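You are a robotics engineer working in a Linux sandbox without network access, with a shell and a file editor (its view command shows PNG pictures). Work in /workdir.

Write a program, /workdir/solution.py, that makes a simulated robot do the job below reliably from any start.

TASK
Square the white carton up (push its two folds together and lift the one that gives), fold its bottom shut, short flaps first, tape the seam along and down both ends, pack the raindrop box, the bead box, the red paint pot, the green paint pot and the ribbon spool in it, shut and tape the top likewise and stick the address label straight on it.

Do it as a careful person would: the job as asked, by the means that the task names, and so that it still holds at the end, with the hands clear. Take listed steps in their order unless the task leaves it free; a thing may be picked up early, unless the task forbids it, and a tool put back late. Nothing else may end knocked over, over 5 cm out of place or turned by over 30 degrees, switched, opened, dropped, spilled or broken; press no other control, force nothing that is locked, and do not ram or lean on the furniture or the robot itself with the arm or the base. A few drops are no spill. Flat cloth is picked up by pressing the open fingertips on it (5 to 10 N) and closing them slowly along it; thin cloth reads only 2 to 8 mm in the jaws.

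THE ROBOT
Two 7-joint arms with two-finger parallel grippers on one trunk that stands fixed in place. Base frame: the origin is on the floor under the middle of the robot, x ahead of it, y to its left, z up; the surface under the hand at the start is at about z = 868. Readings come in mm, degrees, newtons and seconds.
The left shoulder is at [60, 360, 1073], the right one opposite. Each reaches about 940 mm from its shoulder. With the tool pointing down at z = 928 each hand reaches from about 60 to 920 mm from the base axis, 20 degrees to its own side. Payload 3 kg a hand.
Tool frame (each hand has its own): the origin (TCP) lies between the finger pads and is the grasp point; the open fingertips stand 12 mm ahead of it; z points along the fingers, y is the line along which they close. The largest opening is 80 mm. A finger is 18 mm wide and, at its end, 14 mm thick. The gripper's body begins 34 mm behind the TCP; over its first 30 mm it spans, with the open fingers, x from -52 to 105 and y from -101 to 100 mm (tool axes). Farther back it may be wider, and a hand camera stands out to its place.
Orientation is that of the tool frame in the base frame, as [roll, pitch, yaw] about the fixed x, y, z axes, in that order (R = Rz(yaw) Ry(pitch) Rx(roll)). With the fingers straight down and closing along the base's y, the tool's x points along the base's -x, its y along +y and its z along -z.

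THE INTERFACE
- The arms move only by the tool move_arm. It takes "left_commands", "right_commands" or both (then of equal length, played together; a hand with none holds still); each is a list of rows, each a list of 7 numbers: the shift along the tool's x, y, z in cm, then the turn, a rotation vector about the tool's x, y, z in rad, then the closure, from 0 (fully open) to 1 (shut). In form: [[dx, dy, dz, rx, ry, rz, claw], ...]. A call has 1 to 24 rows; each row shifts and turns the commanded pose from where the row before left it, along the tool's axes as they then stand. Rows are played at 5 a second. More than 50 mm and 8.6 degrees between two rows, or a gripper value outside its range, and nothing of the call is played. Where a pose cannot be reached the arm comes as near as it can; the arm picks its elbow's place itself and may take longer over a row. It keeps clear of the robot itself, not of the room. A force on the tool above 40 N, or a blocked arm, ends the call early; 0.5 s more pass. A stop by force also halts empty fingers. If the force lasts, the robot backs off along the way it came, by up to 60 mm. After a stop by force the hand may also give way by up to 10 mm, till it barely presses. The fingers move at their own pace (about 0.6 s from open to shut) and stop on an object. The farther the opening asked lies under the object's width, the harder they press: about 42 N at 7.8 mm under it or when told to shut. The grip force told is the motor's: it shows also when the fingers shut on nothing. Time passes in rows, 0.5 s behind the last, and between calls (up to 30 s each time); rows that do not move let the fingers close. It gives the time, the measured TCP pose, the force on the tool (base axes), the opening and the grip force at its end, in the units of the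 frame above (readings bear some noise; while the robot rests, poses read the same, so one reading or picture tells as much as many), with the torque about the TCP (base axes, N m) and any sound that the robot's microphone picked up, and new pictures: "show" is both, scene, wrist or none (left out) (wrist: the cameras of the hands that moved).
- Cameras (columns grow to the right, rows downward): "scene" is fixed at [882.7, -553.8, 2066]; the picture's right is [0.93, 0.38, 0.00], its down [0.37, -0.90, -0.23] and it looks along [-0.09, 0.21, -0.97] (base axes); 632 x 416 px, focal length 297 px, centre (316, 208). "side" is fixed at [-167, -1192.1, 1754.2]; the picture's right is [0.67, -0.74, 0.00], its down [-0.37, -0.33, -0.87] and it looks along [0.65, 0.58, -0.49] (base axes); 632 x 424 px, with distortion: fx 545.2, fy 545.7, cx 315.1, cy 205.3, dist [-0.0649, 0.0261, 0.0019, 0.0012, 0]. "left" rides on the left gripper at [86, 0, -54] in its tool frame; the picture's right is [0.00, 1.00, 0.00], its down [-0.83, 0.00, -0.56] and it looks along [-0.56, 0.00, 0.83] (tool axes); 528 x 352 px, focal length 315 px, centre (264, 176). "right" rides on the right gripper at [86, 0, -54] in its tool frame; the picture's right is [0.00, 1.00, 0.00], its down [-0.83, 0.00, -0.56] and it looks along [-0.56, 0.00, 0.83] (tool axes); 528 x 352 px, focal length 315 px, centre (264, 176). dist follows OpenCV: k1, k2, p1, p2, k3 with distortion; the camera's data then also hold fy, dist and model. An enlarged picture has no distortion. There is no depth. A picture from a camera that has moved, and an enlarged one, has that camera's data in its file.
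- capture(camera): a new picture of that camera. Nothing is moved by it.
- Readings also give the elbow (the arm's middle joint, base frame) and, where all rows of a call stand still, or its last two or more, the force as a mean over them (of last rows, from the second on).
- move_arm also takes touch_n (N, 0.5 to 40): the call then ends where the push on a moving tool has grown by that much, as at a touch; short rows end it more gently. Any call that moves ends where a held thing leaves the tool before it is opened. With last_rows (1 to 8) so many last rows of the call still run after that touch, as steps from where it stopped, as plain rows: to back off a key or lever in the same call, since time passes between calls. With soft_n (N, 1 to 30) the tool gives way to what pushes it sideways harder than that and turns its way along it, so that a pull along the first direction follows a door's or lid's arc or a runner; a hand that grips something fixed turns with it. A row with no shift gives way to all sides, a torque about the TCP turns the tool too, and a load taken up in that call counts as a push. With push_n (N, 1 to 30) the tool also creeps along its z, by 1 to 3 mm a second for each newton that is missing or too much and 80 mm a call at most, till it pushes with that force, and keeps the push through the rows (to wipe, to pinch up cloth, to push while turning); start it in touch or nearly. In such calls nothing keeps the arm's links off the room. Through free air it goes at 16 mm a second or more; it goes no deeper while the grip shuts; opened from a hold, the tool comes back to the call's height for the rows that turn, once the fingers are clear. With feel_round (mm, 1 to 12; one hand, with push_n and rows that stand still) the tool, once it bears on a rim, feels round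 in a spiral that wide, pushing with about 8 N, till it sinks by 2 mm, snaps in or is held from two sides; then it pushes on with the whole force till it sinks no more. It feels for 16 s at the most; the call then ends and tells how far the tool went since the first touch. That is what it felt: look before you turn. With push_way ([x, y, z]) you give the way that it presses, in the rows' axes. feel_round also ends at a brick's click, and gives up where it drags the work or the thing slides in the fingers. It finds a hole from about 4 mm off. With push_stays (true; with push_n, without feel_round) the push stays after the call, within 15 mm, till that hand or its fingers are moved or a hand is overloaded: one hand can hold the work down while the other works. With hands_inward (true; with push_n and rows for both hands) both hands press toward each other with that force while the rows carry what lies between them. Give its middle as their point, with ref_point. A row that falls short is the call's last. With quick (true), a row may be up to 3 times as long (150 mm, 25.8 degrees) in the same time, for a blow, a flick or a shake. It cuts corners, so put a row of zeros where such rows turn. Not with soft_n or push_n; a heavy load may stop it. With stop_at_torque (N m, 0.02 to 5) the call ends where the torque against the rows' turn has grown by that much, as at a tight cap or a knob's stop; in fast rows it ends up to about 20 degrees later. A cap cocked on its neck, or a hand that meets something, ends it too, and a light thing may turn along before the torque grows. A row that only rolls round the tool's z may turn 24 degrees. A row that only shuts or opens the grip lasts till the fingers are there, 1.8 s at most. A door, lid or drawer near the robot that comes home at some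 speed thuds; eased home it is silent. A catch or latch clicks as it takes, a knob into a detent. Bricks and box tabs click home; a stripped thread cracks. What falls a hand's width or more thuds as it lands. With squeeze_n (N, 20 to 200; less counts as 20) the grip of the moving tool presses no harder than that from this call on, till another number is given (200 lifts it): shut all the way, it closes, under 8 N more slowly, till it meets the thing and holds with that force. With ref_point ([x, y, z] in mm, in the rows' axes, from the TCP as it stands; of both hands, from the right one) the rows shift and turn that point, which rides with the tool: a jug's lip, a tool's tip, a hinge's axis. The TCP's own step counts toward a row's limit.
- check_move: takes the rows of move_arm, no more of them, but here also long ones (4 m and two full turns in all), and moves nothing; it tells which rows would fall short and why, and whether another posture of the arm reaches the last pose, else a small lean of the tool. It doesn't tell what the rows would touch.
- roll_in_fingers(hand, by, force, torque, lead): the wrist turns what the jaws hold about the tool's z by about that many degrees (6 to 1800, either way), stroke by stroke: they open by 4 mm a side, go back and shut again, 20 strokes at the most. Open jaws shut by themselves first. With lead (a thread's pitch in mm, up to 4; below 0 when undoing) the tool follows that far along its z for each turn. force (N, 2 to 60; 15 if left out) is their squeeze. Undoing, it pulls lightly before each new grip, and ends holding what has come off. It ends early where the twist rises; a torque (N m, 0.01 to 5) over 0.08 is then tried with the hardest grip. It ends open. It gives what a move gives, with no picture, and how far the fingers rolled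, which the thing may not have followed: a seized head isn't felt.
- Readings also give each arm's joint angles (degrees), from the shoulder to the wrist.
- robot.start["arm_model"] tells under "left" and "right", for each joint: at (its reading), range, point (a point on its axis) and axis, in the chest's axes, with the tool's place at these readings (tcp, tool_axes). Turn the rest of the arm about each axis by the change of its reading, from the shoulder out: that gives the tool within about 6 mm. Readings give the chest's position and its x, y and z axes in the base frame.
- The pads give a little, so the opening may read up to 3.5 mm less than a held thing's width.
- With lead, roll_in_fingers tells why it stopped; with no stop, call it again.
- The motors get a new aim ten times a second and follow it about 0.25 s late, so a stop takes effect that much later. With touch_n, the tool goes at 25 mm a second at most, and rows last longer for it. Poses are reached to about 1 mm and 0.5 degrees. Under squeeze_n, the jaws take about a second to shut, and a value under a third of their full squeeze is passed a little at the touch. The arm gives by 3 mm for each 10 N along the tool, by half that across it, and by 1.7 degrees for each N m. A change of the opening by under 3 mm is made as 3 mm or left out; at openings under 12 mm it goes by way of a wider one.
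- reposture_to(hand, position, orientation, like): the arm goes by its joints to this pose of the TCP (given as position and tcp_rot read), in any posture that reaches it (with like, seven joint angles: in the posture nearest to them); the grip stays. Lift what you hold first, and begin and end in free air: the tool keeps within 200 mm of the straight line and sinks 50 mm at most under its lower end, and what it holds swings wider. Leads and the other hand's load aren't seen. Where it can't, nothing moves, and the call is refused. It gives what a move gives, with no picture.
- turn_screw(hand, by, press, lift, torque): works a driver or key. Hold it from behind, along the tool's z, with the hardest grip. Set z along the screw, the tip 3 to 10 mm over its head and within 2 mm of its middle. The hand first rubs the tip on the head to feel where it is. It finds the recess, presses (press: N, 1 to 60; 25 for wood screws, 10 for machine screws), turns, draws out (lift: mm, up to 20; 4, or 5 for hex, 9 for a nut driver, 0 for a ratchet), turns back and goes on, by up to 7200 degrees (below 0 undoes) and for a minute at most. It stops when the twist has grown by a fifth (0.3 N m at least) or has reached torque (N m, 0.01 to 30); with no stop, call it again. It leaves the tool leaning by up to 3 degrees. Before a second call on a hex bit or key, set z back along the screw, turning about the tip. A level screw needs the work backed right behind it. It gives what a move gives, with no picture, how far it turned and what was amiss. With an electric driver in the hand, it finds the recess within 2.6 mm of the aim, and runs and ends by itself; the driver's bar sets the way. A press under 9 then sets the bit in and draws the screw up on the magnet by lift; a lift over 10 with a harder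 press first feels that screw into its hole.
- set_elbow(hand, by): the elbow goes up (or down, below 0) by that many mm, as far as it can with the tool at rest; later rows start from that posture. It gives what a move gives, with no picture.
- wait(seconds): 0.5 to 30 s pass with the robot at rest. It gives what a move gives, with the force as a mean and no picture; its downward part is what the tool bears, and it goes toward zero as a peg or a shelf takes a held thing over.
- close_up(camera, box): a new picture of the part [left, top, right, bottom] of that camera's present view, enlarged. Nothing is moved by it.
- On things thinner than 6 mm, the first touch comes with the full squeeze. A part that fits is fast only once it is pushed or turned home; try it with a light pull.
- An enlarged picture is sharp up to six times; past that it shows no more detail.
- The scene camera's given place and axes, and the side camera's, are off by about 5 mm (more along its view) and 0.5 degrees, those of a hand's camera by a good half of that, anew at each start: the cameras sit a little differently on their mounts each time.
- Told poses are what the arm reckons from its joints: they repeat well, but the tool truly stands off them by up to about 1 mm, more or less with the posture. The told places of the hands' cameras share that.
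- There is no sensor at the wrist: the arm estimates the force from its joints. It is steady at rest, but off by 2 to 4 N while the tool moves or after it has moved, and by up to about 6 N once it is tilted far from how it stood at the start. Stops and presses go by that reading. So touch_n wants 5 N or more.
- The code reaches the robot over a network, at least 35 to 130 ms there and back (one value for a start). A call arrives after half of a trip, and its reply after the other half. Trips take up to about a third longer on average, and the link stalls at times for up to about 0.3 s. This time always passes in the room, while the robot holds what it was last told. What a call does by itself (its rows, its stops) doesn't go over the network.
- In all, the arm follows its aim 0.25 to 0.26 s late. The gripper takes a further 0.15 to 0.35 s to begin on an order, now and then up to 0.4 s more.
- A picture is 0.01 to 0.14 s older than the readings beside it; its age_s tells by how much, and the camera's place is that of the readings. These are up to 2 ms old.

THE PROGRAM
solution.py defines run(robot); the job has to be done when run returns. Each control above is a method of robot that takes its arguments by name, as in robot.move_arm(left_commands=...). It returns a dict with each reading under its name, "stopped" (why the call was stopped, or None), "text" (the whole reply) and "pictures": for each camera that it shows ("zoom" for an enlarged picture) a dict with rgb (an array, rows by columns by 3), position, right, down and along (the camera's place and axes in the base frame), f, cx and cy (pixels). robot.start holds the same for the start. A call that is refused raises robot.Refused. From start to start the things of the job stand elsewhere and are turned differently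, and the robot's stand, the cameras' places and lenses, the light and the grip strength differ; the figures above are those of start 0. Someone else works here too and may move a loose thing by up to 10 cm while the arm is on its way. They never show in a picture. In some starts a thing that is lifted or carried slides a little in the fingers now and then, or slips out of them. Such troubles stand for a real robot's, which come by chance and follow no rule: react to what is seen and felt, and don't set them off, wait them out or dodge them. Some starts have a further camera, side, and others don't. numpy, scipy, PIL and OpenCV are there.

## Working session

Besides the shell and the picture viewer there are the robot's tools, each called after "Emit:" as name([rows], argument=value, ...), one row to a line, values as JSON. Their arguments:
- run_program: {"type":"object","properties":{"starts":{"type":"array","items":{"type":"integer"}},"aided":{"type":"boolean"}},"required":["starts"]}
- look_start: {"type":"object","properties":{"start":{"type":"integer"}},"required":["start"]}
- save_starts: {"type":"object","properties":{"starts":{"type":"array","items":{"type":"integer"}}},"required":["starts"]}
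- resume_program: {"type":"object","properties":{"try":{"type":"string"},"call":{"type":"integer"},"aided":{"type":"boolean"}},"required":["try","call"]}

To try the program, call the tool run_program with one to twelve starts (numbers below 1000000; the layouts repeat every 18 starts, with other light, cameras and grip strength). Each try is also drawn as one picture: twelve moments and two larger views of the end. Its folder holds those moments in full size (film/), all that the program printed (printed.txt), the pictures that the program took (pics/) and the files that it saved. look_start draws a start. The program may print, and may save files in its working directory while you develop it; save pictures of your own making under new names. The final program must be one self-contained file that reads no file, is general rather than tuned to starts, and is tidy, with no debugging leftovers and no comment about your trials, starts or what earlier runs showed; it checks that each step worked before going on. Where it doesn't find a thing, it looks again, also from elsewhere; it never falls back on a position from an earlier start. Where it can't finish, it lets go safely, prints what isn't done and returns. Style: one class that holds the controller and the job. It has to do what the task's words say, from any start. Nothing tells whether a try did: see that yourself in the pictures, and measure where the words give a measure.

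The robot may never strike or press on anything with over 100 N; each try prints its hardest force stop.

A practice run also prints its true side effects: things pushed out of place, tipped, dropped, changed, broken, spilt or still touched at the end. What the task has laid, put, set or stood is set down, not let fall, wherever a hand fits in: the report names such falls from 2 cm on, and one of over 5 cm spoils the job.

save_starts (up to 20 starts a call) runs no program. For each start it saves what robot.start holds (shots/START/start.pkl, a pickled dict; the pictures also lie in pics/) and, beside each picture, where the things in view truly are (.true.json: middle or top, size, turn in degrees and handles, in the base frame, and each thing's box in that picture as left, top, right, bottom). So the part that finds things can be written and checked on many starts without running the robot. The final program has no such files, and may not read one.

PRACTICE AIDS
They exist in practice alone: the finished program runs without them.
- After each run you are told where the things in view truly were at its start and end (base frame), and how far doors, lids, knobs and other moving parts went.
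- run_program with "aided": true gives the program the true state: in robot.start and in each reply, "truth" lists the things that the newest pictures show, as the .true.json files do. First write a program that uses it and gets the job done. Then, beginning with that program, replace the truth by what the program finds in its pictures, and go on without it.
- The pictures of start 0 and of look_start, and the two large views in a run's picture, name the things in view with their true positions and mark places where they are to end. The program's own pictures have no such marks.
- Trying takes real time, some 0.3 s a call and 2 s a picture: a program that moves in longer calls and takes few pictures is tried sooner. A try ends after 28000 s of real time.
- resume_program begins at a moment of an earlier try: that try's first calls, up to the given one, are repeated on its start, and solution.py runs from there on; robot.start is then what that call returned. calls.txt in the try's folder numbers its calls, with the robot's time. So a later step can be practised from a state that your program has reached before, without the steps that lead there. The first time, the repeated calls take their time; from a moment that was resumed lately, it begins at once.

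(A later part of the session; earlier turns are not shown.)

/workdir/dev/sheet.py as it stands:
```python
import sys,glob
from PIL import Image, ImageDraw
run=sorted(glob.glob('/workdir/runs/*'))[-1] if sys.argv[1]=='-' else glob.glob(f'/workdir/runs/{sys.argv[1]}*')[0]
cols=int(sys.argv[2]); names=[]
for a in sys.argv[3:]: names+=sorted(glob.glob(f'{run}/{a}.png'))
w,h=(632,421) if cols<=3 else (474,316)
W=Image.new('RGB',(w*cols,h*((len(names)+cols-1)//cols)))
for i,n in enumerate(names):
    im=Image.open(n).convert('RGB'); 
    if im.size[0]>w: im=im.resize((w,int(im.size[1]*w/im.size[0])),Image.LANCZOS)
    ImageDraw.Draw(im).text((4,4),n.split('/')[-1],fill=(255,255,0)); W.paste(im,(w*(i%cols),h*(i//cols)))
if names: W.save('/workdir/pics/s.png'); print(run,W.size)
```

```bash
cd /workdir/dev; cat see.py
```

```text
    # ------------------------------------------------------------------ seeing

    def view(self, hand):
        """A picture from that hand's camera; its colours are logarithms, balanced on the bench's wood."""
        shot = self.robot.capture(camera=hand)["pictures"][hand]
        rgb = cv2.GaussianBlur(shot["rgb"].astype(np.float32), (0, 0), 0.8) + 4
        hsv = cv2.cvtColor(rgb / 255, cv2.COLOR_RGB2HSV)
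        wood = (abs(hsv[..., 0] - 37) < 12) & (abs(hsv[..., 1] - 0.48) < 0.17)
        if wood.mean() > 0.12:
            self.wood[hand] = np.median(rgb[wood & (hsv[..., 2] >= np.median(hsv[wood, 2]))], axis=0)
        logs = np.log(rgb / self.wood[hand] * vec(1.26, 1, 0.66)).astype(np.float32)
        tool, free = self.pose(hand)[1], np.ones(wood.shape, np.float32)
        free[FINGER_ROW:] = 0
        return SimpleNamespace(
            hand=hand, tool=tool, eye=vec(*shot["position"]) + tool @ self.mount[hand],
            axes=np.array([shot["right"], shot["down"], shot["along"]]), focus=shot["f"],
            centre=vec(shot["cx"], shot["cy"]) - 0.5, free=free,
            red=logs[..., 0] - logs[..., 1], blue=logs[..., 2] - logs[..., 1],
            light=np.log(rgb.max(axis=2) / self.wood[hand][0]).astype(np.float32))

    def mount_offset(self, hand, views):
        """How far the camera sits from where it is taken to be, by the open fingers' black pads."""
        view = views[-1]
        dark = np.max([each.light for each in views], axis=0) < -1
        dark[:FINGER_ROW - 10] = False
        labels, count = ndimage.label(ndimage.binary_opening(dark, np.ones((5, 5))))
        pads = sorted((np.argwhere(labels == k + 1) for k in range(count)), key=len)[-2:]
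        if len(pads) < 2:
            return np.zeros(3)
        first, second = sorted(pads, key=lambda pad: pad[0, 1])
        a, b = first[:, 1].max() + 0.5, second[:, 1].min() - 0.5
        pixel = vec((a + b) / 2, (first[0, 0] + second[0, 0]) / 2 - 0.5)
        seen = vec(*(pixel - view.centre), view.focus) * 2 * PAD_CORNER[1] / max(b - a, 1)
        offset = PAD_CORNER * vec(1, 0, 1) - view.tool.T @ view.axes.T @ seen - CAMERA
        return offset - self.mount[hand] if norm(offset) < 25 else np.zeros(3)

    def peak(self, views, colours, height, size, region):
        """The place in the region (x0, x1, y0, y1) where a patch of that size has most of the colours."""
        xs, ys = np.arange(region[0], region[1], 3.0), np.arange(region[2], region[3], 3.0)
        grid = np.stack(np.meshgrid(xs, ys, [BENCH + height], indexing="ij"), axis=-1)[:, :, 0]
        seen = sum(sample(view, view.free, grid) for view in views)
        plan = 1
        for rank, colour in enumerate(colours):
            amount = sum(sample(view, shade(view, colour), grid) for view in views) / np.maximum(seen, 1)
            amount = cv2.GaussianBlur(amount, (0, 0), size / 9, borderType=cv2.BORDER_CONSTANT)
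            plan = plan * (np.minimum(amount, 0.25) + 0.05 if rank else amount)
        return grid[np.unravel_index(plan.argmax(), plan.shape)][:2]

    def see_edge(self, views):
        """x of the bench's front edge; its face reaches 30 mm down."""
        xs = np.arange(300.0, 700, 2)
        grid = np.stack(np.meshgrid(xs, np.arange(-600.0, 300, 6), [BENCH - 30], indexing="ij"), axis=-1)[:, :, 0]
        seen = sum(sample(view, view.free, grid) for view in views).sum(axis=1)
        top = sum(sample(view, np.maximum(shade(view, "wood"), shade(view, "paper")), grid) for view in views)
        return float(xs[np.cumsum((top.sum(axis=1) - 0.6 * seen)[::-1])[::-1].argmax()])

    def see_left_end(self, views):
        ys = np.arange(0.0, 560, 3)
        grid = np.stack(np.meshgrid(np.arange(180.0, 430, 6) + self.edge, ys, [BENCH]), axis=-1)[:, :, 0]
        brown = sum(sample(view, shade(view, "brown") - 0.45 * view.free, grid) for view in views)
        return float(ys[np.cumsum(brown.sum(axis=1)[::-1])[::-1].argmax()])

    def flat_shape(self, p):
        return [block(p, p[2], FLAT, BENCH + 3, BENCH + 10)]

    def gun_shape(self, p):
        """Its red hub and handle."""
        return [drum(p[:2] + (turn(Z, p[2]) @ GUN_ROLL)[:2], 36, BENCH + 53, BENCH + 54),
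                block(p, p[2], (-152, -23, -25, -5), BENCH + 16, BENCH + 43)]

    def label_shape(self, p):
        return [block(p, p[2], LABEL, BENCH + LABEL_HEIGHT, BENCH + LABEL_HEIGHT)]

    def carton_shape(self, p):
        """After x, y, yaw and skew come the angles of the flaps that stand up: long ones first."""
        M = turn(Z, p[2]) @ np.column_stack([X, turn(Z, p[3]) @ Y, Z])
        solids = [block(0 * Z, 0, BODY, -self.top, 0)]
        for out, angle in zip((Y, -Y, X, -X), p[4:]):
            s, c = sincos(angle)
            reach, half = (LONG_HINGE, 114) if out[1] else (SHORT_HINGE, 98)
            solids.append(np.array([out * (reach - s * up + c * thick) + Z * (c * up + s * thick - 4 * abs(out[0]))
                                    + vec(-out[1], out[0], 0) * along
                                    for up in (0, FLAP) for thick in (-1.8, 1.8) for along in (-half, half)]))
        return [solid @ M.T + (p[0], p[1], BENCH + self.top) for solid in solids]

    def see_flat(self, views):
        x, y = self.peak(views, ["white"], 10, 300, (self.edge, self.edge + 340, -800, 200))
        p = fit(views, {"white": 2}, self.flat_shape,
                [(x, y + dy, yaw) for dy in (40, 100, 160) for yaw in (-15, 0, 15)], (25, 25, 6))
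        return (vec(p[0], p[1], BENCH), p[2]) if share(views, "white", self.flat_shape(p)) > 0.85 else None

    def see_gun(self, views):
        def by_hub(p):
            return vec(*(p[:2] - (turn(Z, p[2]) @ GUN_ROLL)[:2]), p[2])

        x, y = self.peak(views, ["red"], 53, 70, (self.edge, self.edge + 400, -950, -300))
        p = by_hub(fit(views, {"red": 2}, lambda p: self.gun_shape(by_hub(p)),
                       [(x, y, yaw) for yaw in range(-90, 91, 4)], (8, 8, 3)))
        return (vec(p[0], p[1], BENCH + 29), p[2]) if share(views, "red", self.gun_shape(p)) > 0.7 else None

    def see_label(self, views):
        """The white sheet on the dark feeder."""
        x, y = self.peak(views, ["dark"], 45, 150, (self.edge + 150, self.edge + 500, -300, 350))
        z = BENCH + LABEL_HEIGHT
        rough = fit(views, {"dark": 2, "white": 1}, lambda p: [block(p, p[2], FEEDER, BENCH, z)],
                    [(x + dx, y + dy, yaw) for dx in range(-60, 61, 20) for dy in (-30, 0, 30) for yaw in (-30, 0, 30)],
                    (15, 15, 10))
        p = fit(views, {"paper": 2}, self.label_shape,
                [(rough[0], rough[1], wrap(rough[2] + by, 90)) for by in range(-30, 31, 10)], (10, 10, 6))
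        found = share(views, "paper", self.label_shape(p)) > 0.65 and norm(rough[:2] - p[:2]) < 45
        return (vec(p[0], p[1], z), p[2]) if found else None

    def thing_shape(self, name, size, p):
        """An upright pot shows its colour on the lid alone."""
        width, length, height, is_round = size
        if is_round:
            lid = "pot" in name and name not in self.fallen
            return [drum(p, width / 2, BENCH + (height - 10 if lid else 0), BENCH + height)]
        if THINGS[name][3]:
            lying = drum(0 * Z, width / 2, -length / 2, length / 2) @ (turn(Z, p[2]) @ turn(Y, 90)).T
            return [lying + (p[0], p[1], BENCH + height / 2)]
        return [block(p, p[2], (-length / 2, length / 2, -width / 2, width / 2), BENCH, BENCH + height)]

    def see_thing(self, name, views, region):
        """By its colour, with little weight on its white parts; notes on which side a fallen one lies."""
        width, length, height, is_round = THINGS[name]
        sizes, colours = [THINGS[name]], {COLOURS[name]: 2, "white": 1.1}
        if name in self.fallen:
            colours["white"] = 1.6
            sizes += [(width, height, width, False)] if is_round else [
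                (height, length, width, False), (height, width, length, False)]
        x, y = self.peak(views, [COLOURS[name], "white"], height - 8, length, region)
        fits = []
        for size in sizes:
            shape, count = functools.partial(self.thing_shape, name, size), 2 if size[3] else 3
            guesses = [(x + dx, y + dy, yaw)[:count] for dx in (-10, 0, 10) for dy in (-10, 0, 10)
                       for yaw in ([0] if size[3] else range(-90, 90, 20))]
            p = fit(views, colours, shape, guesses, (5, 5, 10)[:count])
            if not size[3]:
                corners = outline(p, p[2], *around((0, 0), (size[1] - size[0]) / 2))
                p = fit(views, colours, shape, [p, *((*corner, p[2] + 90) for corner in corners)], (5, 5, 10))
            likely = 1.15 if size == self.size[name] else 1
            fits.append((likely * cover(views, scores(views, colours), shape(p))[0], size, (*p, 0)))
        _, size, p = max(fits)
        if share(views, COLOURS[name], self.thing_shape(name, size, p)) < (0.15 if name in self.fallen else 0.25):
            return None
        self.size[name] = size
        return vec(p[0], p[1], BENCH), p[2]

    def see_carton(self, views):
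        """Near where it was: its place, its skew and the angles of its flaps."""
        (x, y, _), yaw = self.carton
        guesses = [(x + dx, y + dy, yaw + by, 0) for dx in (-80, -40, 0, 40, 80) for dy in (-80, -40, 0, 40, 80)
                   for by in (-15, 0, 15)]
        p = fit(views, {"white": 2}, lambda p: self.carton_shape([*p, *self.flaps]), guesses, (15, 15, 6, 6))
        p = vec(*p, *self.flaps)
        if self.flaps == AJAR:
            guesses = [(*p[:4], *pair) for pair in itertools.product((-15, 47, 88), repeat=2)]
            p = fit(views, {"white": 2}, self.carton_shape, guesses, (4, 4, 2, 2, 6, 6))
        self.views = views
        found = share(views, "white", self.carton_shape(p)) > 0.7
        return ((vec(p[0], p[1], BENCH), p[2]), p[3], p[4:]) if found else None

    def stayed(self, place, shape, colour, *hands):
        """Whether a thing still lies under the hands that are about to take it."""
        views, before = [self.view(hand) for hand in hands], vec(*place[0][:2], place[1])
        p = fit(views, {colour: 2}, shape, [before], (8, 8, 3))
        return share(views, colour, shape(p)) > 0.6 and (abs(p - before) < (16, 12, 5)).all()

    def handle_width(self):
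        """Of the tape gun in the right hand, in pixels, along the upper rows of that hand's picture."""
        view = self.view("right")
        red = ndimage.binary_closing((view.red + view.blue)[:30] > 0.25, np.ones((1, 9)))
        middle = round(view.centre[0])
        widths = red[:, middle:].cumprod(axis=1).sum(axis=1) + red[:, middle - 1::-1].cumprod(axis=1).sum(axis=1)
        return max(float(np.median(widths)), 1)

    def patch(self, xs, ys, zs):
        """A block in the carton's frame."""
        return [np.array([self.at(*corner) for corner in itertools.product(xs, ys, zs)])]

    def tape_shows(self):
        """All along the seam, and on the near end, which the right hand's camera faces."""
        pieces = [self.patch((x, x + 50), (-10, 10), (2,)) for x in (-100, -50, 0, 50)]
        return (all(share(self.views, "tape", piece) > 0.7 for piece in pieces)
                and share(self.views[1:], "tape", self.patch((-HALF_LONG,), (-10, 10), (-42, -4))) > 0.7)

    def label_shows(self):
        """Its print makes the flap's light uneven."""
        grid = np.array([[self.at(x, LABEL_PLACE + y, 2) for x in range(-50, 51, 2)] for y in range(-20, 40, 2)])
        return any(sample(view, view.light, grid).std() > 0.04 for view in self.views)

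    def lies_inside(self, name):
        """Looks down into the open carton for a thing's colour, from where the hand is and then from all sides."""
        inside = self.patch((-110, 110), (-95, 95), (-self.top, -40))
        for yaw in (None, 90, -90):
            if yaw:
                self.travel("left", self.carton[0], self.carton[1] + yaw, 80)
            self.move(left=[(None,)] * 2)
            view = self.view("left")
            if cover([view], [shade(view, COLOURS[name])], inside)[0] > 150:
                return True
        return False

    # ----------------------------------------------------------------- looking

    def look(self, target, pitch, distance, **azimuths):
        """Views of a point by the named hands, looking along their azimuths, `pitch` off the vertical."""
        ways = {}
        for hand, way in azimuths.items():
            M, (s, c) = turn(Z, way), sincos(pitch)
            R = M @ turn(Y, CAMERA_PITCH - pitch - 8) @ down()
            p = (target[hand] if isinstance(target, dict) else target) - distance * M @ vec(s, 0, -c) - R @ CAMERA
            ways[hand] = self.swing(hand, p, way, 80)[:-1] + [(p, R, 80)] * 3
        self.move(**ways)
        return [self.view(hand) for hand in azimuths]

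    def search(self, what, see, target, pitch, distance, **azimuths):
        """Looks at where a thing was, then from farther off and from other sides."""
        both = HANDS if len(azimuths) > 1 else ()
        for farther, aside in ((0, 0), (120, 0), (120, 20), (120, -20)):
            self.park(*both)
            views = self.look(target, pitch, distance + farther,
                              **{hand: way + aside for hand, way in azimuths.items()})
            self.park(*both)
            found = see(views)
            if found:
                return found
        raise Stuck(f"could not find the {what}")

    def survey(self):
        """Finds the bench's edge and everything on it, and where the cameras sit on the hands."""
        self.park(*HANDS)
        views = []
        for aside in (0, 170, -170):
            for x, y, pitch, distance, way in ((500, 0, 24, 480, 0), (700, 0, 44, 590, 0), (560, 130, 24, 500, 20)):
                targets = {"left": vec(x, 60 + y + aside, BENCH), "right": vec(x, -480 + y + aside, BENCH)}
                views += self.look(targets, pitch, distance, left=way, right=way)
            for hand in HANDS:
                own = [view for view in views if view.hand == hand]
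                offset = self.mount_offset(hand, own)
                self.mount[hand] = self.mount[hand] + offset
                for view in own:
                    view.eye += view.tool @ offset
            self.edge = self.see_edge(views)
            self.left_end = self.see_left_end(views)
            self.flat, self.gun, self.label = self.see_flat(views), self.see_gun(views), self.see_label(views)
            region = (self.edge, self.edge + 450, -330, self.left_end)
            self.things = {name: self.see_thing(name, views, region) for name in THINGS}
            places = {"carton": self.flat, "tape gun": self.gun, "label": self.label, **self.things}
            missing = [name for name, place in places.items() if place is None]
            if not missing:
                return
        raise Stuck("could not find the " + ", the ".join(missing))

    def find_flat(self):
        middle = self.flat[0] + turn(Z, self.flat[1]) @ vec(0, -100, 0)
        self.flat = self.search("flat carton", self.see_flat, middle, 34, 480, left=-50, right=45)

    def find_carton(self):
        """Tells the angles of its flaps."""
        for _ in range(3):
            before = self.carton[0]
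            self.carton, self.skew, angles = self.search(
                "carton", self.see_carton, before + 60 * Z, 42, 500, left=-50, right=50)
            if norm(self.carton[0] - before) < 40:
                break
        return angles

    def find_gun(self):
        for _ in range(3):
            before, yaw = self.gun
            self.gun = self.search("tape gun", self.see_gun, before - turn(Z, yaw) @ X * 30, 22, 310, right=yaw)
            if norm(self.gun[0] - before) < 25:
                return

    def find_label(self):
        self.label = self.search("label", self.see_label, self.label[0], 42, 340, left=azimuth("left", self.label[0]))

    def find_thing(self, name, hand):
        """Looks where it was, then along the bench."""
        self.park(*(other for other in HANDS if other != hand))
        self.rise(hand, BENCH + 125 if self.carton is None else OVER_FLAPS)
        for middle in [self.things[name][0]] + [vec(self.edge + 180, y, BENCH) for y in (200, -100)]:
            with contextlib.suppress(Stuck):
                self.things[name] = self.search(name, lambda views: self.see_thing(name, views, around(middle, 220)),
                                                middle, 30, 420, **{hand: azimuth(hand, middle)})
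                return
        raise Stuck(f"could not find the {name}")
```

```bash
cd /workdir/runs/115_start7013; ls; ls pics | tail -40; cat printed.txt; tail -90 calls.txt | cut -c1-260
```

```text
calls.txt
film
film.png
pics
printed.txt
solution.py
016_left.json
016_left.png
018_left.json
018_left.png
021_left.json
021_left.png
023_left.json
023_left.png
027_left.json
027_left.png
055_left.json
055_left.png
077_left.json
077_left.png
080_left.json
080_left.png
083_left.json
083_left.png
105_left.json
105_left.png
109_left.json
109_left.png
110_right.json
110_right.png
139_left.json
139_left.png
140_right.json
140_right.png
168_left.json
168_left.png
169_right.json
169_right.png
196_left.json
196_left.png
197_right.json
197_right.png
223_left.json
223_left.png
224_right.json
224_right.png
Setback: could not slide the flat carton into place
Not done: square the carton up; fold its bottom shut; tape its bottom; turn it over; pack the raindrop box; pack the bead box; pack the red paint pot; pack the green paint pot; pack the ribbon spool; fold its top shut; tape its top; stick the label on
129 184.3 s move_arm
130 185.1 s move_arm
131 185.9 s move_arm
132 186.7 s move_arm
133 187.5 s move_arm
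134 188.4 s move_arm
135 189.2 s move_arm
136 191.6 s move_arm
137 193.4 s move_arm
138 195.9 s move_arm
139 199.0 s move_arm
140 203.6 s move_arm
141 203.7 s capture
142 203.9 s capture
143 206.9 s move_arm
144 211.2 s move_arm
145 213.0 s move_arm
146 216.0 s move_arm
147 216.8 s move_arm
148 217.6 s move_arm
149 218.4 s move_arm
150 219.2 s move_arm
151 220.1 s move_arm
152 220.9 s move_arm
153 221.7 s move_arm
154 222.5 s move_arm
155 223.3 s move_arm
156 224.2 s move_arm
157 225.0 s move_arm
158 225.8 s move_arm
159 226.7 s move_arm
160 227.5 s move_arm
161 229.9 s move_arm
162 231.8 s move_arm
163 234.2 s move_arm
164 236.4 s move_arm
165 240.2 s move_arm
166 240.4 s capture
167 240.7 s capture
168 244.5 s move_arm
169 247.5 s move_arm
170 248.5 s move_arm
171 251.6 s move_arm
172 252.4 s move_arm
173 253.2 s move_arm
174 254.1 s move_arm
175 254.9 s move_arm
176 255.8 s move_arm
177 256.6 s move_arm
178 257.4 s move_arm
179 258.2 s move_arm
180 259.1 s move_arm
181 259.9 s move_arm
182 260.7 s move_arm
183 261.5 s move_arm
184 262.3 s move_arm
185 263.2 s move_arm
186 265.6 s move_arm
187 267.4 s move_arm
188 269.9 s move_arm
189 272.8 s move_arm
190 277.4 s move_arm
191 277.5 s capture
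192 277.7 s capture
193 280.7 s move_arm
194 284.3 s move_arm
195 285.3 s move_arm
196 288.4 s move_arm
197 289.2 s move_arm
198 290.0 s move_arm
199 290.9 s move_arm
200 291.7 s move_arm
201 292.5 s move_arm
202 293.3 s move_arm
203 294.2 s move_arm
204 295.0 s move_arm
205 295.8 s move_arm
206 296.7 s move_arm
207 297.5 s move_arm
208 298.4 s move_arm
209 299.2 s move_arm
210 300.0 s move_arm
211 300.8 s move_arm
212 303.2 s move_arm
213 305.1 s move_arm
214 307.9 s move_arm
215 309.9 s move_arm
216 311.7 s move_arm
217 313.9 s move_arm
218 315.3 s reposture_to
```

```bash
cd /workdir/dev; python3 sheet.py 115_start7013 4 'pics/10[59]*.png' 'pics/110*.png' 'pics/1[3-9]*.png' 'pics/2*.png' ; cat head.py
```

```text
"""Makes up a flat carton, packs five things in it, tapes it shut and labels it.

Lengths are in mm, angles in degrees, forces in N, all in the robot's base frame unless
they go through `at`, which takes the standing carton's frame: origin on the bench under
its middle, x along the seam away from the robot, y to the left, z up.
"""
import contextlib
import functools
import itertools
import math
from types import SimpleNamespace

import cv2
import numpy as np
from scipy import ndimage, optimize
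from scipy.spatial.transform import Rotation

X, Y, Z = np.eye(3)


def vec(*values):
    return np.array(values, float)


def norm(v):
    return float(np.linalg.norm(v))


def turn(axis, degrees):
    return Rotation.from_rotvec(axis * math.radians(degrees)).as_matrix()


def sincos(degrees):
    return math.sin(math.radians(degrees)), math.cos(math.radians(degrees))


def wrap(degrees, period=360):
    return (degrees + period / 2) % period - period / 2


def frame(z, x):
    """Tool orientation with the fingers along z and the camera on the side of x."""
    return np.column_stack([x, np.cross(z, x), z])


def down(yaw=0):
    """Fingers straight down; at yaw 0 the camera is on the robot's side."""
    return turn(Z, yaw) @ frame(-Z, -X)


def outline(middle, yaw, x0, x1, y0, y1):
    """Corners, seen from above, of a rectangle that is given in a turned frame."""
    corners = np.array([[x0, y0], [x1, y0], [x1, y1], [x0, y1]], float)
    return corners @ turn(Z, yaw)[:2, :2].T + middle[:2]


def around(p, reach):
    return p[0] - reach, p[0] + reach, p[1] - reach, p[1] + reach


def gap(a, b):
    """Room between two rectangles; below zero where they overlap."""
    sides = np.array([a[1] - a[0], a[3] - a[0], b[1] - b[0], b[3] - b[0]])
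    sides /= np.linalg.norm(sides, axis=1, keepdims=True)
    pa, pb = a @ sides.T, b @ sides.T
    return float(np.maximum(pa.min(0) - pb.max(0), pb.min(0) - pa.max(0)).max())


def block(middle, yaw, box, z0, z1):
    """Corners of a block that stands on `outline(middle, yaw, *box)`."""
    return np.array([(*corner, z) for corner in outline(middle, yaw, *box) for z in (z0, z1)])


def drum(middle, radius, z0, z1):
    return np.array([(*(middle[:2] + radius * vec(*sincos(angle))), z)
                     for angle in range(0, 360, 18) for z in (z0, z1)])


def project(view, points):
    seen = (points - view.eye) @ view.axes.T
    return seen[..., :2] / np.maximum(seen[..., 2:], 20) * view.focus + view.centre


def sample(view, image, points):
    """The image's values at a grid of points; zero outside it."""
    where = project(view, points).astype(np.float32)
    return cv2.remap(image, where[..., 0], where[..., 1], cv2.INTER_LINEAR)


def shade(view, colour):
    """From 0 to 1, how much each pixel has that colour."""
    red, blue, light = view.red, view.blue, view.light
    margins = {
        "white": lambda: (blue - red + 0.42, 0.25 - blue + red, 0.25 - abs(red), (light + 1.2) / 3),
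        "paper": lambda: (blue - red + 0.42, 0.25 - blue + red, 0.25 - abs(red), (light + 0.3) / 3),
        "dark": lambda: (blue - red + 0.42, 0.25 - abs(red), (-0.55 - light) / 3),
        "wood": lambda: (red - 0.1, 0.45 - red, -0.15 - blue, (light + 0.9) / 3),
        "brown": lambda: (red - 0.1, 0.5 - red, -0.15 - blue, (-0.4 - light) / 2),
        "tape": lambda: (red - 0.2, -0.2 - blue),
        "blue": lambda: (blue - red - 0.45,),
        "green": lambda: (-0.1 - red, -0.15 - blue),
        "pink": lambda: (red - 0.2, blue - 0.04 * red, (light + 0.9) / 3),
        "red": lambda: (red - 0.62 + 0.25 * light, blue + 0.5 * red, 0.04 * red - blue, (light + 1.2) / 3),
        "orange": lambda: (2 * (red - np.clip(0.39 - 0.35 * light, 0.3, 0.5)), -0.65 * red - blue,
                           blue + 1.8 * red, (light + 1) / 3)}[colour]()
    return np.clip(0.5 + 8 * np.minimum.reduce(margins), 0, 1) * view.free


def cover(views, images, solids):
    """Sum and mean of the images' values under the silhouettes of convex solids."""
    total, area = 0, 1
    for view, score in zip(views, images):
        mask = np.zeros(score.shape, np.uint8)
        for solid in solids:
            cv2.fillConvexPoly(mask, cv2.convexHull((project(view, solid) * 16).astype(np.int32)), 1, shift=4)
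        mask[FINGER_ROW:] = 0
        count = cv2.countNonZero(mask)
        total, area = total + cv2.mean(score, mask)[0] * count, area + count
    return total, total / area


def share(views, colour, solids):
    """How much of the solids' silhouettes has that colour."""
    return cover(views, [shade(view, colour) for view in views], solids)[1]


def scores(views, colours):
    """From -1 to 1, how much each pixel has the colours, which are given with their weights."""
    return [np.minimum(sum(weight * shade(view, colour) for colour, weight in colours.items()), 2) - 1
            for view in views]


def fit(views, colours, shape, guesses, steps):
    """Parameters that lay the silhouettes of `shape` over the colours."""
    images = scores(views, colours)

    def misfit(params):
        return -cover(views, images, shape(params))[0]

    best = min((vec(*guess) for guess in guesses), key=misfit)
    for scale in (1, 0.5, 0.15):
        simplex = best + np.vstack([np.zeros(len(best)), np.diag(steps) * scale])
        best = optimize.minimize(misfit, best, method="Nelder-Mead", options={
            "initial_simplex": simplex, "xatol": 0.1, "fatol": 1, "maxfev": 60 * len(best), "adaptive": True}).x
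    return best


BENCH = 868.0
HANDS = ("left", "right")
SIDE = {"left": 1, "right": -1}
SHOULDER = {"left": vec(60, 360, 1073), "right": vec(60, -360, 1073)}
PARKED = [-12.0, -38.0, -4.0, 131.0, -3.0, 87.0, -16.0]     # joint angles
ELBOW_OUT = [-65.0, 15.0, 35.0, 90.0, -10.0, 77.0, -45.0]   # keeps the taping arm off the other hand
SHUT_ON_THING = 14      # opening asked for when gripping a small thing
TIP = 12                # from the TCP to the fingertips
CAMERA = vec(86, 0, -54)                # a hand's camera in its tool frame
CAMERA_PITCH = 34                       # how far it looks across the fingers
PAD_CORNER = vec(3, 39.5, 14)           # what it sees of an open finger's black pad
FINGER_ROW = 254                        # below this row the fingers are in its picture

HALF_LONG, HALF_WIDE = 118.5, 103.5     # the squared carton's outer faces from its middle
BODY = (-HALF_LONG, HALF_LONG, -HALF_WIDE, HALF_WIDE)
SHORT_HINGE, LONG_HINGE = 116.7, 101.7  # the flaps' hinges from its middle
FLAP = 100
FLAP_GRIP = 65                          # from a flap's hinge to the TCP, with the palm on its edge
TOP_UPTURNED, TOP_UPRIGHT = 192, 93.8   # height of the long flaps' hinges
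FLOOR = 7.5                             # height of the upright carton's inside
OVER_FLAPS = BENCH + 244                # what hangs in the jaws there clears the open carton
LOWEST = 32                             # any lower over it, the wrist would bear on the flaps
PINCH = 157                             # height at which the lying tube is pinched
TURN_PINCH = 70                         # and the carton, from its bottom, to turn it over
OPEN, SPLAYED, AJAR = (0, 0, 0, 0), (-17, -17, 0, 0), (47, 47)     # flap angles, long ones first
FLAT = (-146, 146, -315, 115)           # the flat carton about its front wall's middle

GUN_GRIP = vec(-33, -17, 1)             # gun's frame: x to its nose, y to its roll's side
GUN_HAND = turn(Y, 15) @ down()         # leaning to the nose keeps both carton ends in reach
GUN_ROLLER = vec(142, -48, 0)
GUN_ROLL = vec(37, 11, 0)
GUN_TOE = vec(147, -54, -29)
GUN_HANDLE = 22         # between the jaws
ON_END = HALF_LONG + 12                 # the roller's axle when it touches an end wall
ROLLING = 9             # the force on it
TAPE_END = 58           # how far the tape runs down each end
LABEL_PLACE = 51        # from the seam to the label's middle
LABEL_HEIGHT = 75       # on its feeder
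LABEL, FEEDER = (-60, 60, -46, 46), (-37, 83, -60, 60)      # both about the label's middle

COLOURS = {"raindrop box": "blue", "bead box": "orange", "red paint pot": "red",
           "green paint pot": "green", "ribbon spool": "pink"}
# name: (width, length, height, round)
THINGS = {"raindrop box": (50, 80, 32, False), "bead box": (45, 60, 35, False),
          "red paint pot": (40, 40, 45, True), "green paint pot": (40, 40, 45, True),
          "ribbon spool": (48, 48, 26, True)}
# The hand fits only into the carton's middle, so the spool rides on the raindrop box.
SPOTS = (0, -43, -90), (0, 42, 90), (25, 10, 45), (-25, 10, 135), (25, -10, -45), (-25, -10, -135)  # TCP and yaw
# name: (spot, height under the thing, grasp's turn on it, its shift along it)
PACKED = {"raindrop box": (SPOTS[0], 0, 0, 15), "bead box": (SPOTS[1], 0, 90, 13),
          "red paint pot": (SPOTS[2], 0, 0, 0), "green paint pot": (SPOTS[3], 0, 0, 0),
          "ribbon spool": (SPOTS[0], 32, 0, 0)}


def spare(hand, p, along=-Z):
    """How much farther the arm could stretch with its TCP at p and its fingers along that way."""
    wrist = p - 207 * along - SHOULDER[hand]
    ahead = float(wrist @ along)
    return 715 - math.hypot(ahead, norm(wrist - ahead * along) - 88)


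def in_reach(hand, p, along=-Z):
    """p, or a point nearer the shoulder that the hand reaches."""
    back = (SHOULDER[hand] - p) * vec(1, 1, 0)
    return next((q for q in (p + back * k for k in np.arange(0, 1, 0.01)) if spare(hand, q, along) > 8), p)


def leaning(hand, p, yaw):
    """The least turn of a hand's fingers toward its camera's side with which it reaches p, as far as that helps."""
    return max((turn(Y, lean) for lean in range(0, 40, 5)),
               key=lambda lean: min(spare(hand, p, down(yaw) @ lean @ Z), 5))


def azimuth(hand, p):
    """The direction from that hand's shoulder to p."""
    arm = p - SHOULDER[hand]
    return math.degrees(math.atan2(arm[1], arm[0]))


class Stuck(Exception):
    """A step did not work and the job cannot go on."""


class Packer:
    def __init__(self, robot):
        self.robot = robot
        self.reply = robot.start
        self.aim = {hand: self.pose(hand) for hand in HANDS}
        self.opening = {hand: self.width(hand) for hand in HANDS}
        self.heard = ""
        self.mount = {hand: np.zeros(3) for hand in HANDS}      # the cameras' offsets
        self.wood = {hand: vec(190, 146, 94) for hand in HANDS}  # the bench's colour in them
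        self.edge = None        # x of the bench's front edge
        self.left_end = None    # y up to which the bench is free of the brown box
        self.flat = None        # places are (point, yaw)
        self.gun = None
        self.label = None
        self.things = {}        # those still on the bench
        self.size = dict(THINGS)    # as they lie
        self.fallen = set()     # those that may lie on another side than at first
        self.squaring = None    # where the carton is squared up, taped and packed
        self.station = None
        self.packing = None
        self.carton = None
        self.top = None         # height of its long flaps' hinges
        self.flaps = OPEN       # angles of the flaps that stand up
        self.skew = 0           # how far it is out of square
        self.pinch_half = None  # from its middle to the fingertips, while it is pinched
        self.views = []         # the last pictures of it
        self.way_back = []      # for the tape gun, from where it is at work
        self.seated = None      # how wide its handle looked when it was gripped
        self.sag = 0            # how far it has turned in the jaws since

    # ------------------------------------------------------------------ moving

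    def pose(self, hand):
        angles = self.reply[hand + "_tcp_rot"]
        return (vec(*self.reply[hand + "_position"]),
                Rotation.from_euler("xyz", angles, degrees=True).as_matrix())

    def force(self, hand):
        return vec(*self.reply[hand + "_ft_force"])

    def width(self, hand):
        return self.reply[hand + "_gripper_width"]

    def joints(self, hand):
        return vec(*self.reply[hand + "_joint angles"])

    def holds(self, hand, span):
        return span - 7.5 < self.width(hand) < span + 6

    def carries(self, hand):
        return self.width(hand) > SHUT_ON_THING + 6

    def rows(self, ways, mm, deg):
        """Cuts way points (position, orientation, opening; None keeps) into rows."""
        now = {hand: (*self.aim[hand], self.opening[hand]) for hand in ways}
        rows = {hand: [] for hand in ways}
        ends = {hand: [] for hand in ways}
        for i in range(max(map(len, ways.values()))):
            legs = {}
            for hand, way in ways.items():
                asked = tuple(way[min(i, len(way) - 1)]) + (None, None)
                goal = tuple(old if new is None else new for old, new in zip(now[hand], asked))
                twist = Rotation.from_matrix(now[hand][1].T @ goal[1]).as_rotvec()
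                legs[hand] = goal, goal[0] - now[hand][0], twist
            count = max(max(math.ceil(norm(shift) / mm - 1e-6), 1,
                            math.ceil(math.degrees(norm(twist)) / deg - 1e-6))
                        for _, shift, twist in legs.values())
            for hand, (goal, shift, twist) in legs.items():
                p, R, _ = now[hand]
                for _ in range(count):
                    step = R.T @ shift / count / 10
                    rows[hand].append([*map(float, step), *map(float, twist / count),
                                       float(np.clip(1 - goal[2] / 80, 0, 1))])
                    p, R = p + shift / count, R @ Rotation.from_rotvec(twist / count).as_matrix()
                    ends[hand].append((p, R, goal[2]))
                now[hand] = goal
        return rows, ends

    def move(self, mm=40, deg=8, options=None, **ways):
        """Leads one hand or both through way points; tells whether they got there."""
        rows, ends = self.rows(ways, mm, deg)
        count = len(next(iter(rows.values())))
        for first in range(0, count, 24):
            commands = {hand + "_commands": rows[hand][first:first + 24] for hand in ways}
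            self.reply = self.robot.move_arm(**commands, **(options or {}))
            self.heard += self.reply.get("heard") or ""
            failed = bool(self.reply["stopped"]) or "short by" in self.reply["text"]
            for hand in ways:
                p, R, self.opening[hand] = ends[hand][min(first + 24, count) - 1]
                self.aim[hand] = p, R
            if failed:
                self.settle(*(HANDS if self.reply["stopped"] else ways))
                return False
        return True

    def must(self, mm=40, deg=8, **ways):
        if not self.move(mm, deg, **ways):
            raise Stuck(self.reply["stopped"] or "a place is out of reach")

    def attempt(self, *steps):
        """Tells whether the steps went through."""
        try:
            for step in steps:
                step()
        except (Stuck, self.robot.Refused) as trouble:
            print("Setback:", trouble)
            return False
        return True

    def shift(self, mm=40, **steps):
        self.must(mm, **{hand: [(self.aim[hand][0] + step,)] for hand, step in steps.items()})

    def rise(self, hand, z):
        """Up to that height: straight as far as the arm reaches, then toward the shoulder."""
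        p, R = self.aim[hand]
        way = [(in_reach(hand, vec(p[0], p[1], height), R[:, 2]),) for height in np.linspace(p[2], z, 4)[1:]]
        return p[2] > z - 10 or self.move(mm=25, **{hand: way})

    def descend(self, hand, p):
        """Down to p, the last part gently; tells whether the way was free."""
        if self.aim[hand][0][2] > p[2] + 70 and not self.move(mm=25, **{hand: [(p + 60 * Z,)]}):
            return False
        self.true_up(hand)
        return self.move(mm=12, options={"touch_n": 12}, **{hand: [(p,)]})

    def true_up(self, *hands):
        """In free air: forgets what the rows have added up to, which drifts, for the measured position."""
        for hand in hands:
            self.aim[hand] = self.pose(hand)[0], self.aim[hand][1]

    def settle(self, *hands):
        """Takes the measured poses as the commanded ones, as the robot does after a stop."""
        for hand in hands:
            self.aim[hand] = self.pose(hand)

    def jaws(self, hand, opening):
        self.must(**{hand: [(None, None, opening)] * 4})

    def feel(self, hand, way, newtons, limit, step=1.5):
        """Creeps along `way` till the push has grown by `newtons`; tells how far it went."""
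        before, gone = self.force(hand), 0
        while gone < limit:
            self.shift(**{hand: way * step})
            gone += step
            if (before - self.force(hand)) @ way >= newtons:
                return gone
        return None

    def heading(self, hand):
        """Yaw of a hand that points down, unwound by the wrist's last joint."""
        p, R = self.aim[hand]
        wound = azimuth(hand, p) + SIDE[hand] * self.joints(hand)[6]
        return wound + wrap(math.degrees(math.atan2(-R[0, 1], R[1, 1])) - wound)

    def unwound(self, hand, p, yaw):
        """The same yaw within the wrist's range at p, and the room left to its ends."""
        middle = azimuth(hand, p) - SIDE[hand] * 45
        return middle + wrap(yaw - middle), 164 - abs(wrap(yaw - middle))

    def swing(self, hand, p, yaw, opening=None):
        """Way points to p, with the fingers down, turning the way that the wrist can."""
        start, first = self.aim[hand][0], self.heading(hand)
        last = self.unwound(hand, p, yaw)[0]
        parts = max(1, math.ceil(abs(last - first) / 75))
        return [(start + (p - start) * k / parts, down(first + (last - first) * k / parts), opening)
                for k in range(1, parts + 1)]

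    def travel(self, hand, p, yaw, opening=None):
        """Takes a hand over p with its fingers down, high enough to pass all that is on the bench."""
        low = self.carton is None and max(p[1], self.aim[hand][0][1]) < self.left_end - 135
        z = BENCH + 125 if low else OVER_FLAPS
        if not self.rise(hand, z) and self.reply["stopped"]:
            return False
        return self.move(mm=35, **{hand: self.swing(hand, in_reach(hand, vec(p[0], p[1], z)), yaw, opening)})

    def reposture(self, hand, p, R, like):
        angles = Rotation.from_matrix(R).as_euler("xyz", degrees=True)
        with contextlib.suppress(self.robot.Refused):
            self.reply = self.robot.reposture_to(hand=hand, position=p.tolist(), orientation=angles.tolist(), like=like)
            self.aim[hand] = p, R
            if self.reply["stopped"]:
                self.settle(*HANDS)

    def swivel(self, hand, by):
        """Swings the elbow outward while the hand stays."""
        self.reposture(hand, *self.aim[hand], (self.joints(hand) + vec(-by, 0, by, 0, 0, 0, 0)).tolist())

    def park(self, *hands):
        """Takes hands that are clear of things up and aside, into a plain posture."""
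        homes = {hand: vec(380, 480 * SIDE[hand], 1230) for hand in hands}
        homes = {hand: home for hand, home in homes.items() if norm(self.aim[hand][0] - home) > 5}
        for hand in homes:
            self.rise(hand, 1160)
        if homes:
            self.move(mm=48, **{hand: self.swing(hand, home, 0) for hand, home in homes.items()})
        for hand, home in homes.items():
            if np.abs(self.joints(hand) - PARKED).max() > 15:
                self.reposture(hand, home, down(), PARKED)
                continue
            (p, R), (aimed_p, aimed_R) = self.pose(hand), self.aim[hand]
            if norm(p - aimed_p) > 2.5 or norm(R - aimed_R) > 0.012:
                self.settle(hand)

    def withdraw(self):
        """After a setback: sets down what is pinched between the hands, draws them back and parks them."""
        if self.pinch_half:
            sink = self.aim["left"][0][2] - BENCH - TURN_PINCH
            self.move(mm=10, options={"touch_n": 6}, **{hand: [(self.aim[hand][0] - sink * Z,)] for hand in HANDS})
            self.pinch_half = None
        for hand in HANDS:
            p, R = self.aim[hand]
            self.move(mm=15, **{hand: [(None, None, max(self.opening[hand], 20))] * 3 + [(p - 60 * R[:, 2],)]})
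        self.park(*HANDS)

    def at(self, x, y, z, R=None, opening=None, back=0):
        """Way point in the carton's frame, z from the long flaps' hinges."""
        middle, yaw = self.carton
        M = turn(Z, yaw)
        p = vec(middle[0], middle[1], BENCH + self.top) + M @ vec(x, y, z)
        if R is None:
            return p
        return p - back * (M @ R)[:, 2], M @ R, opening
```

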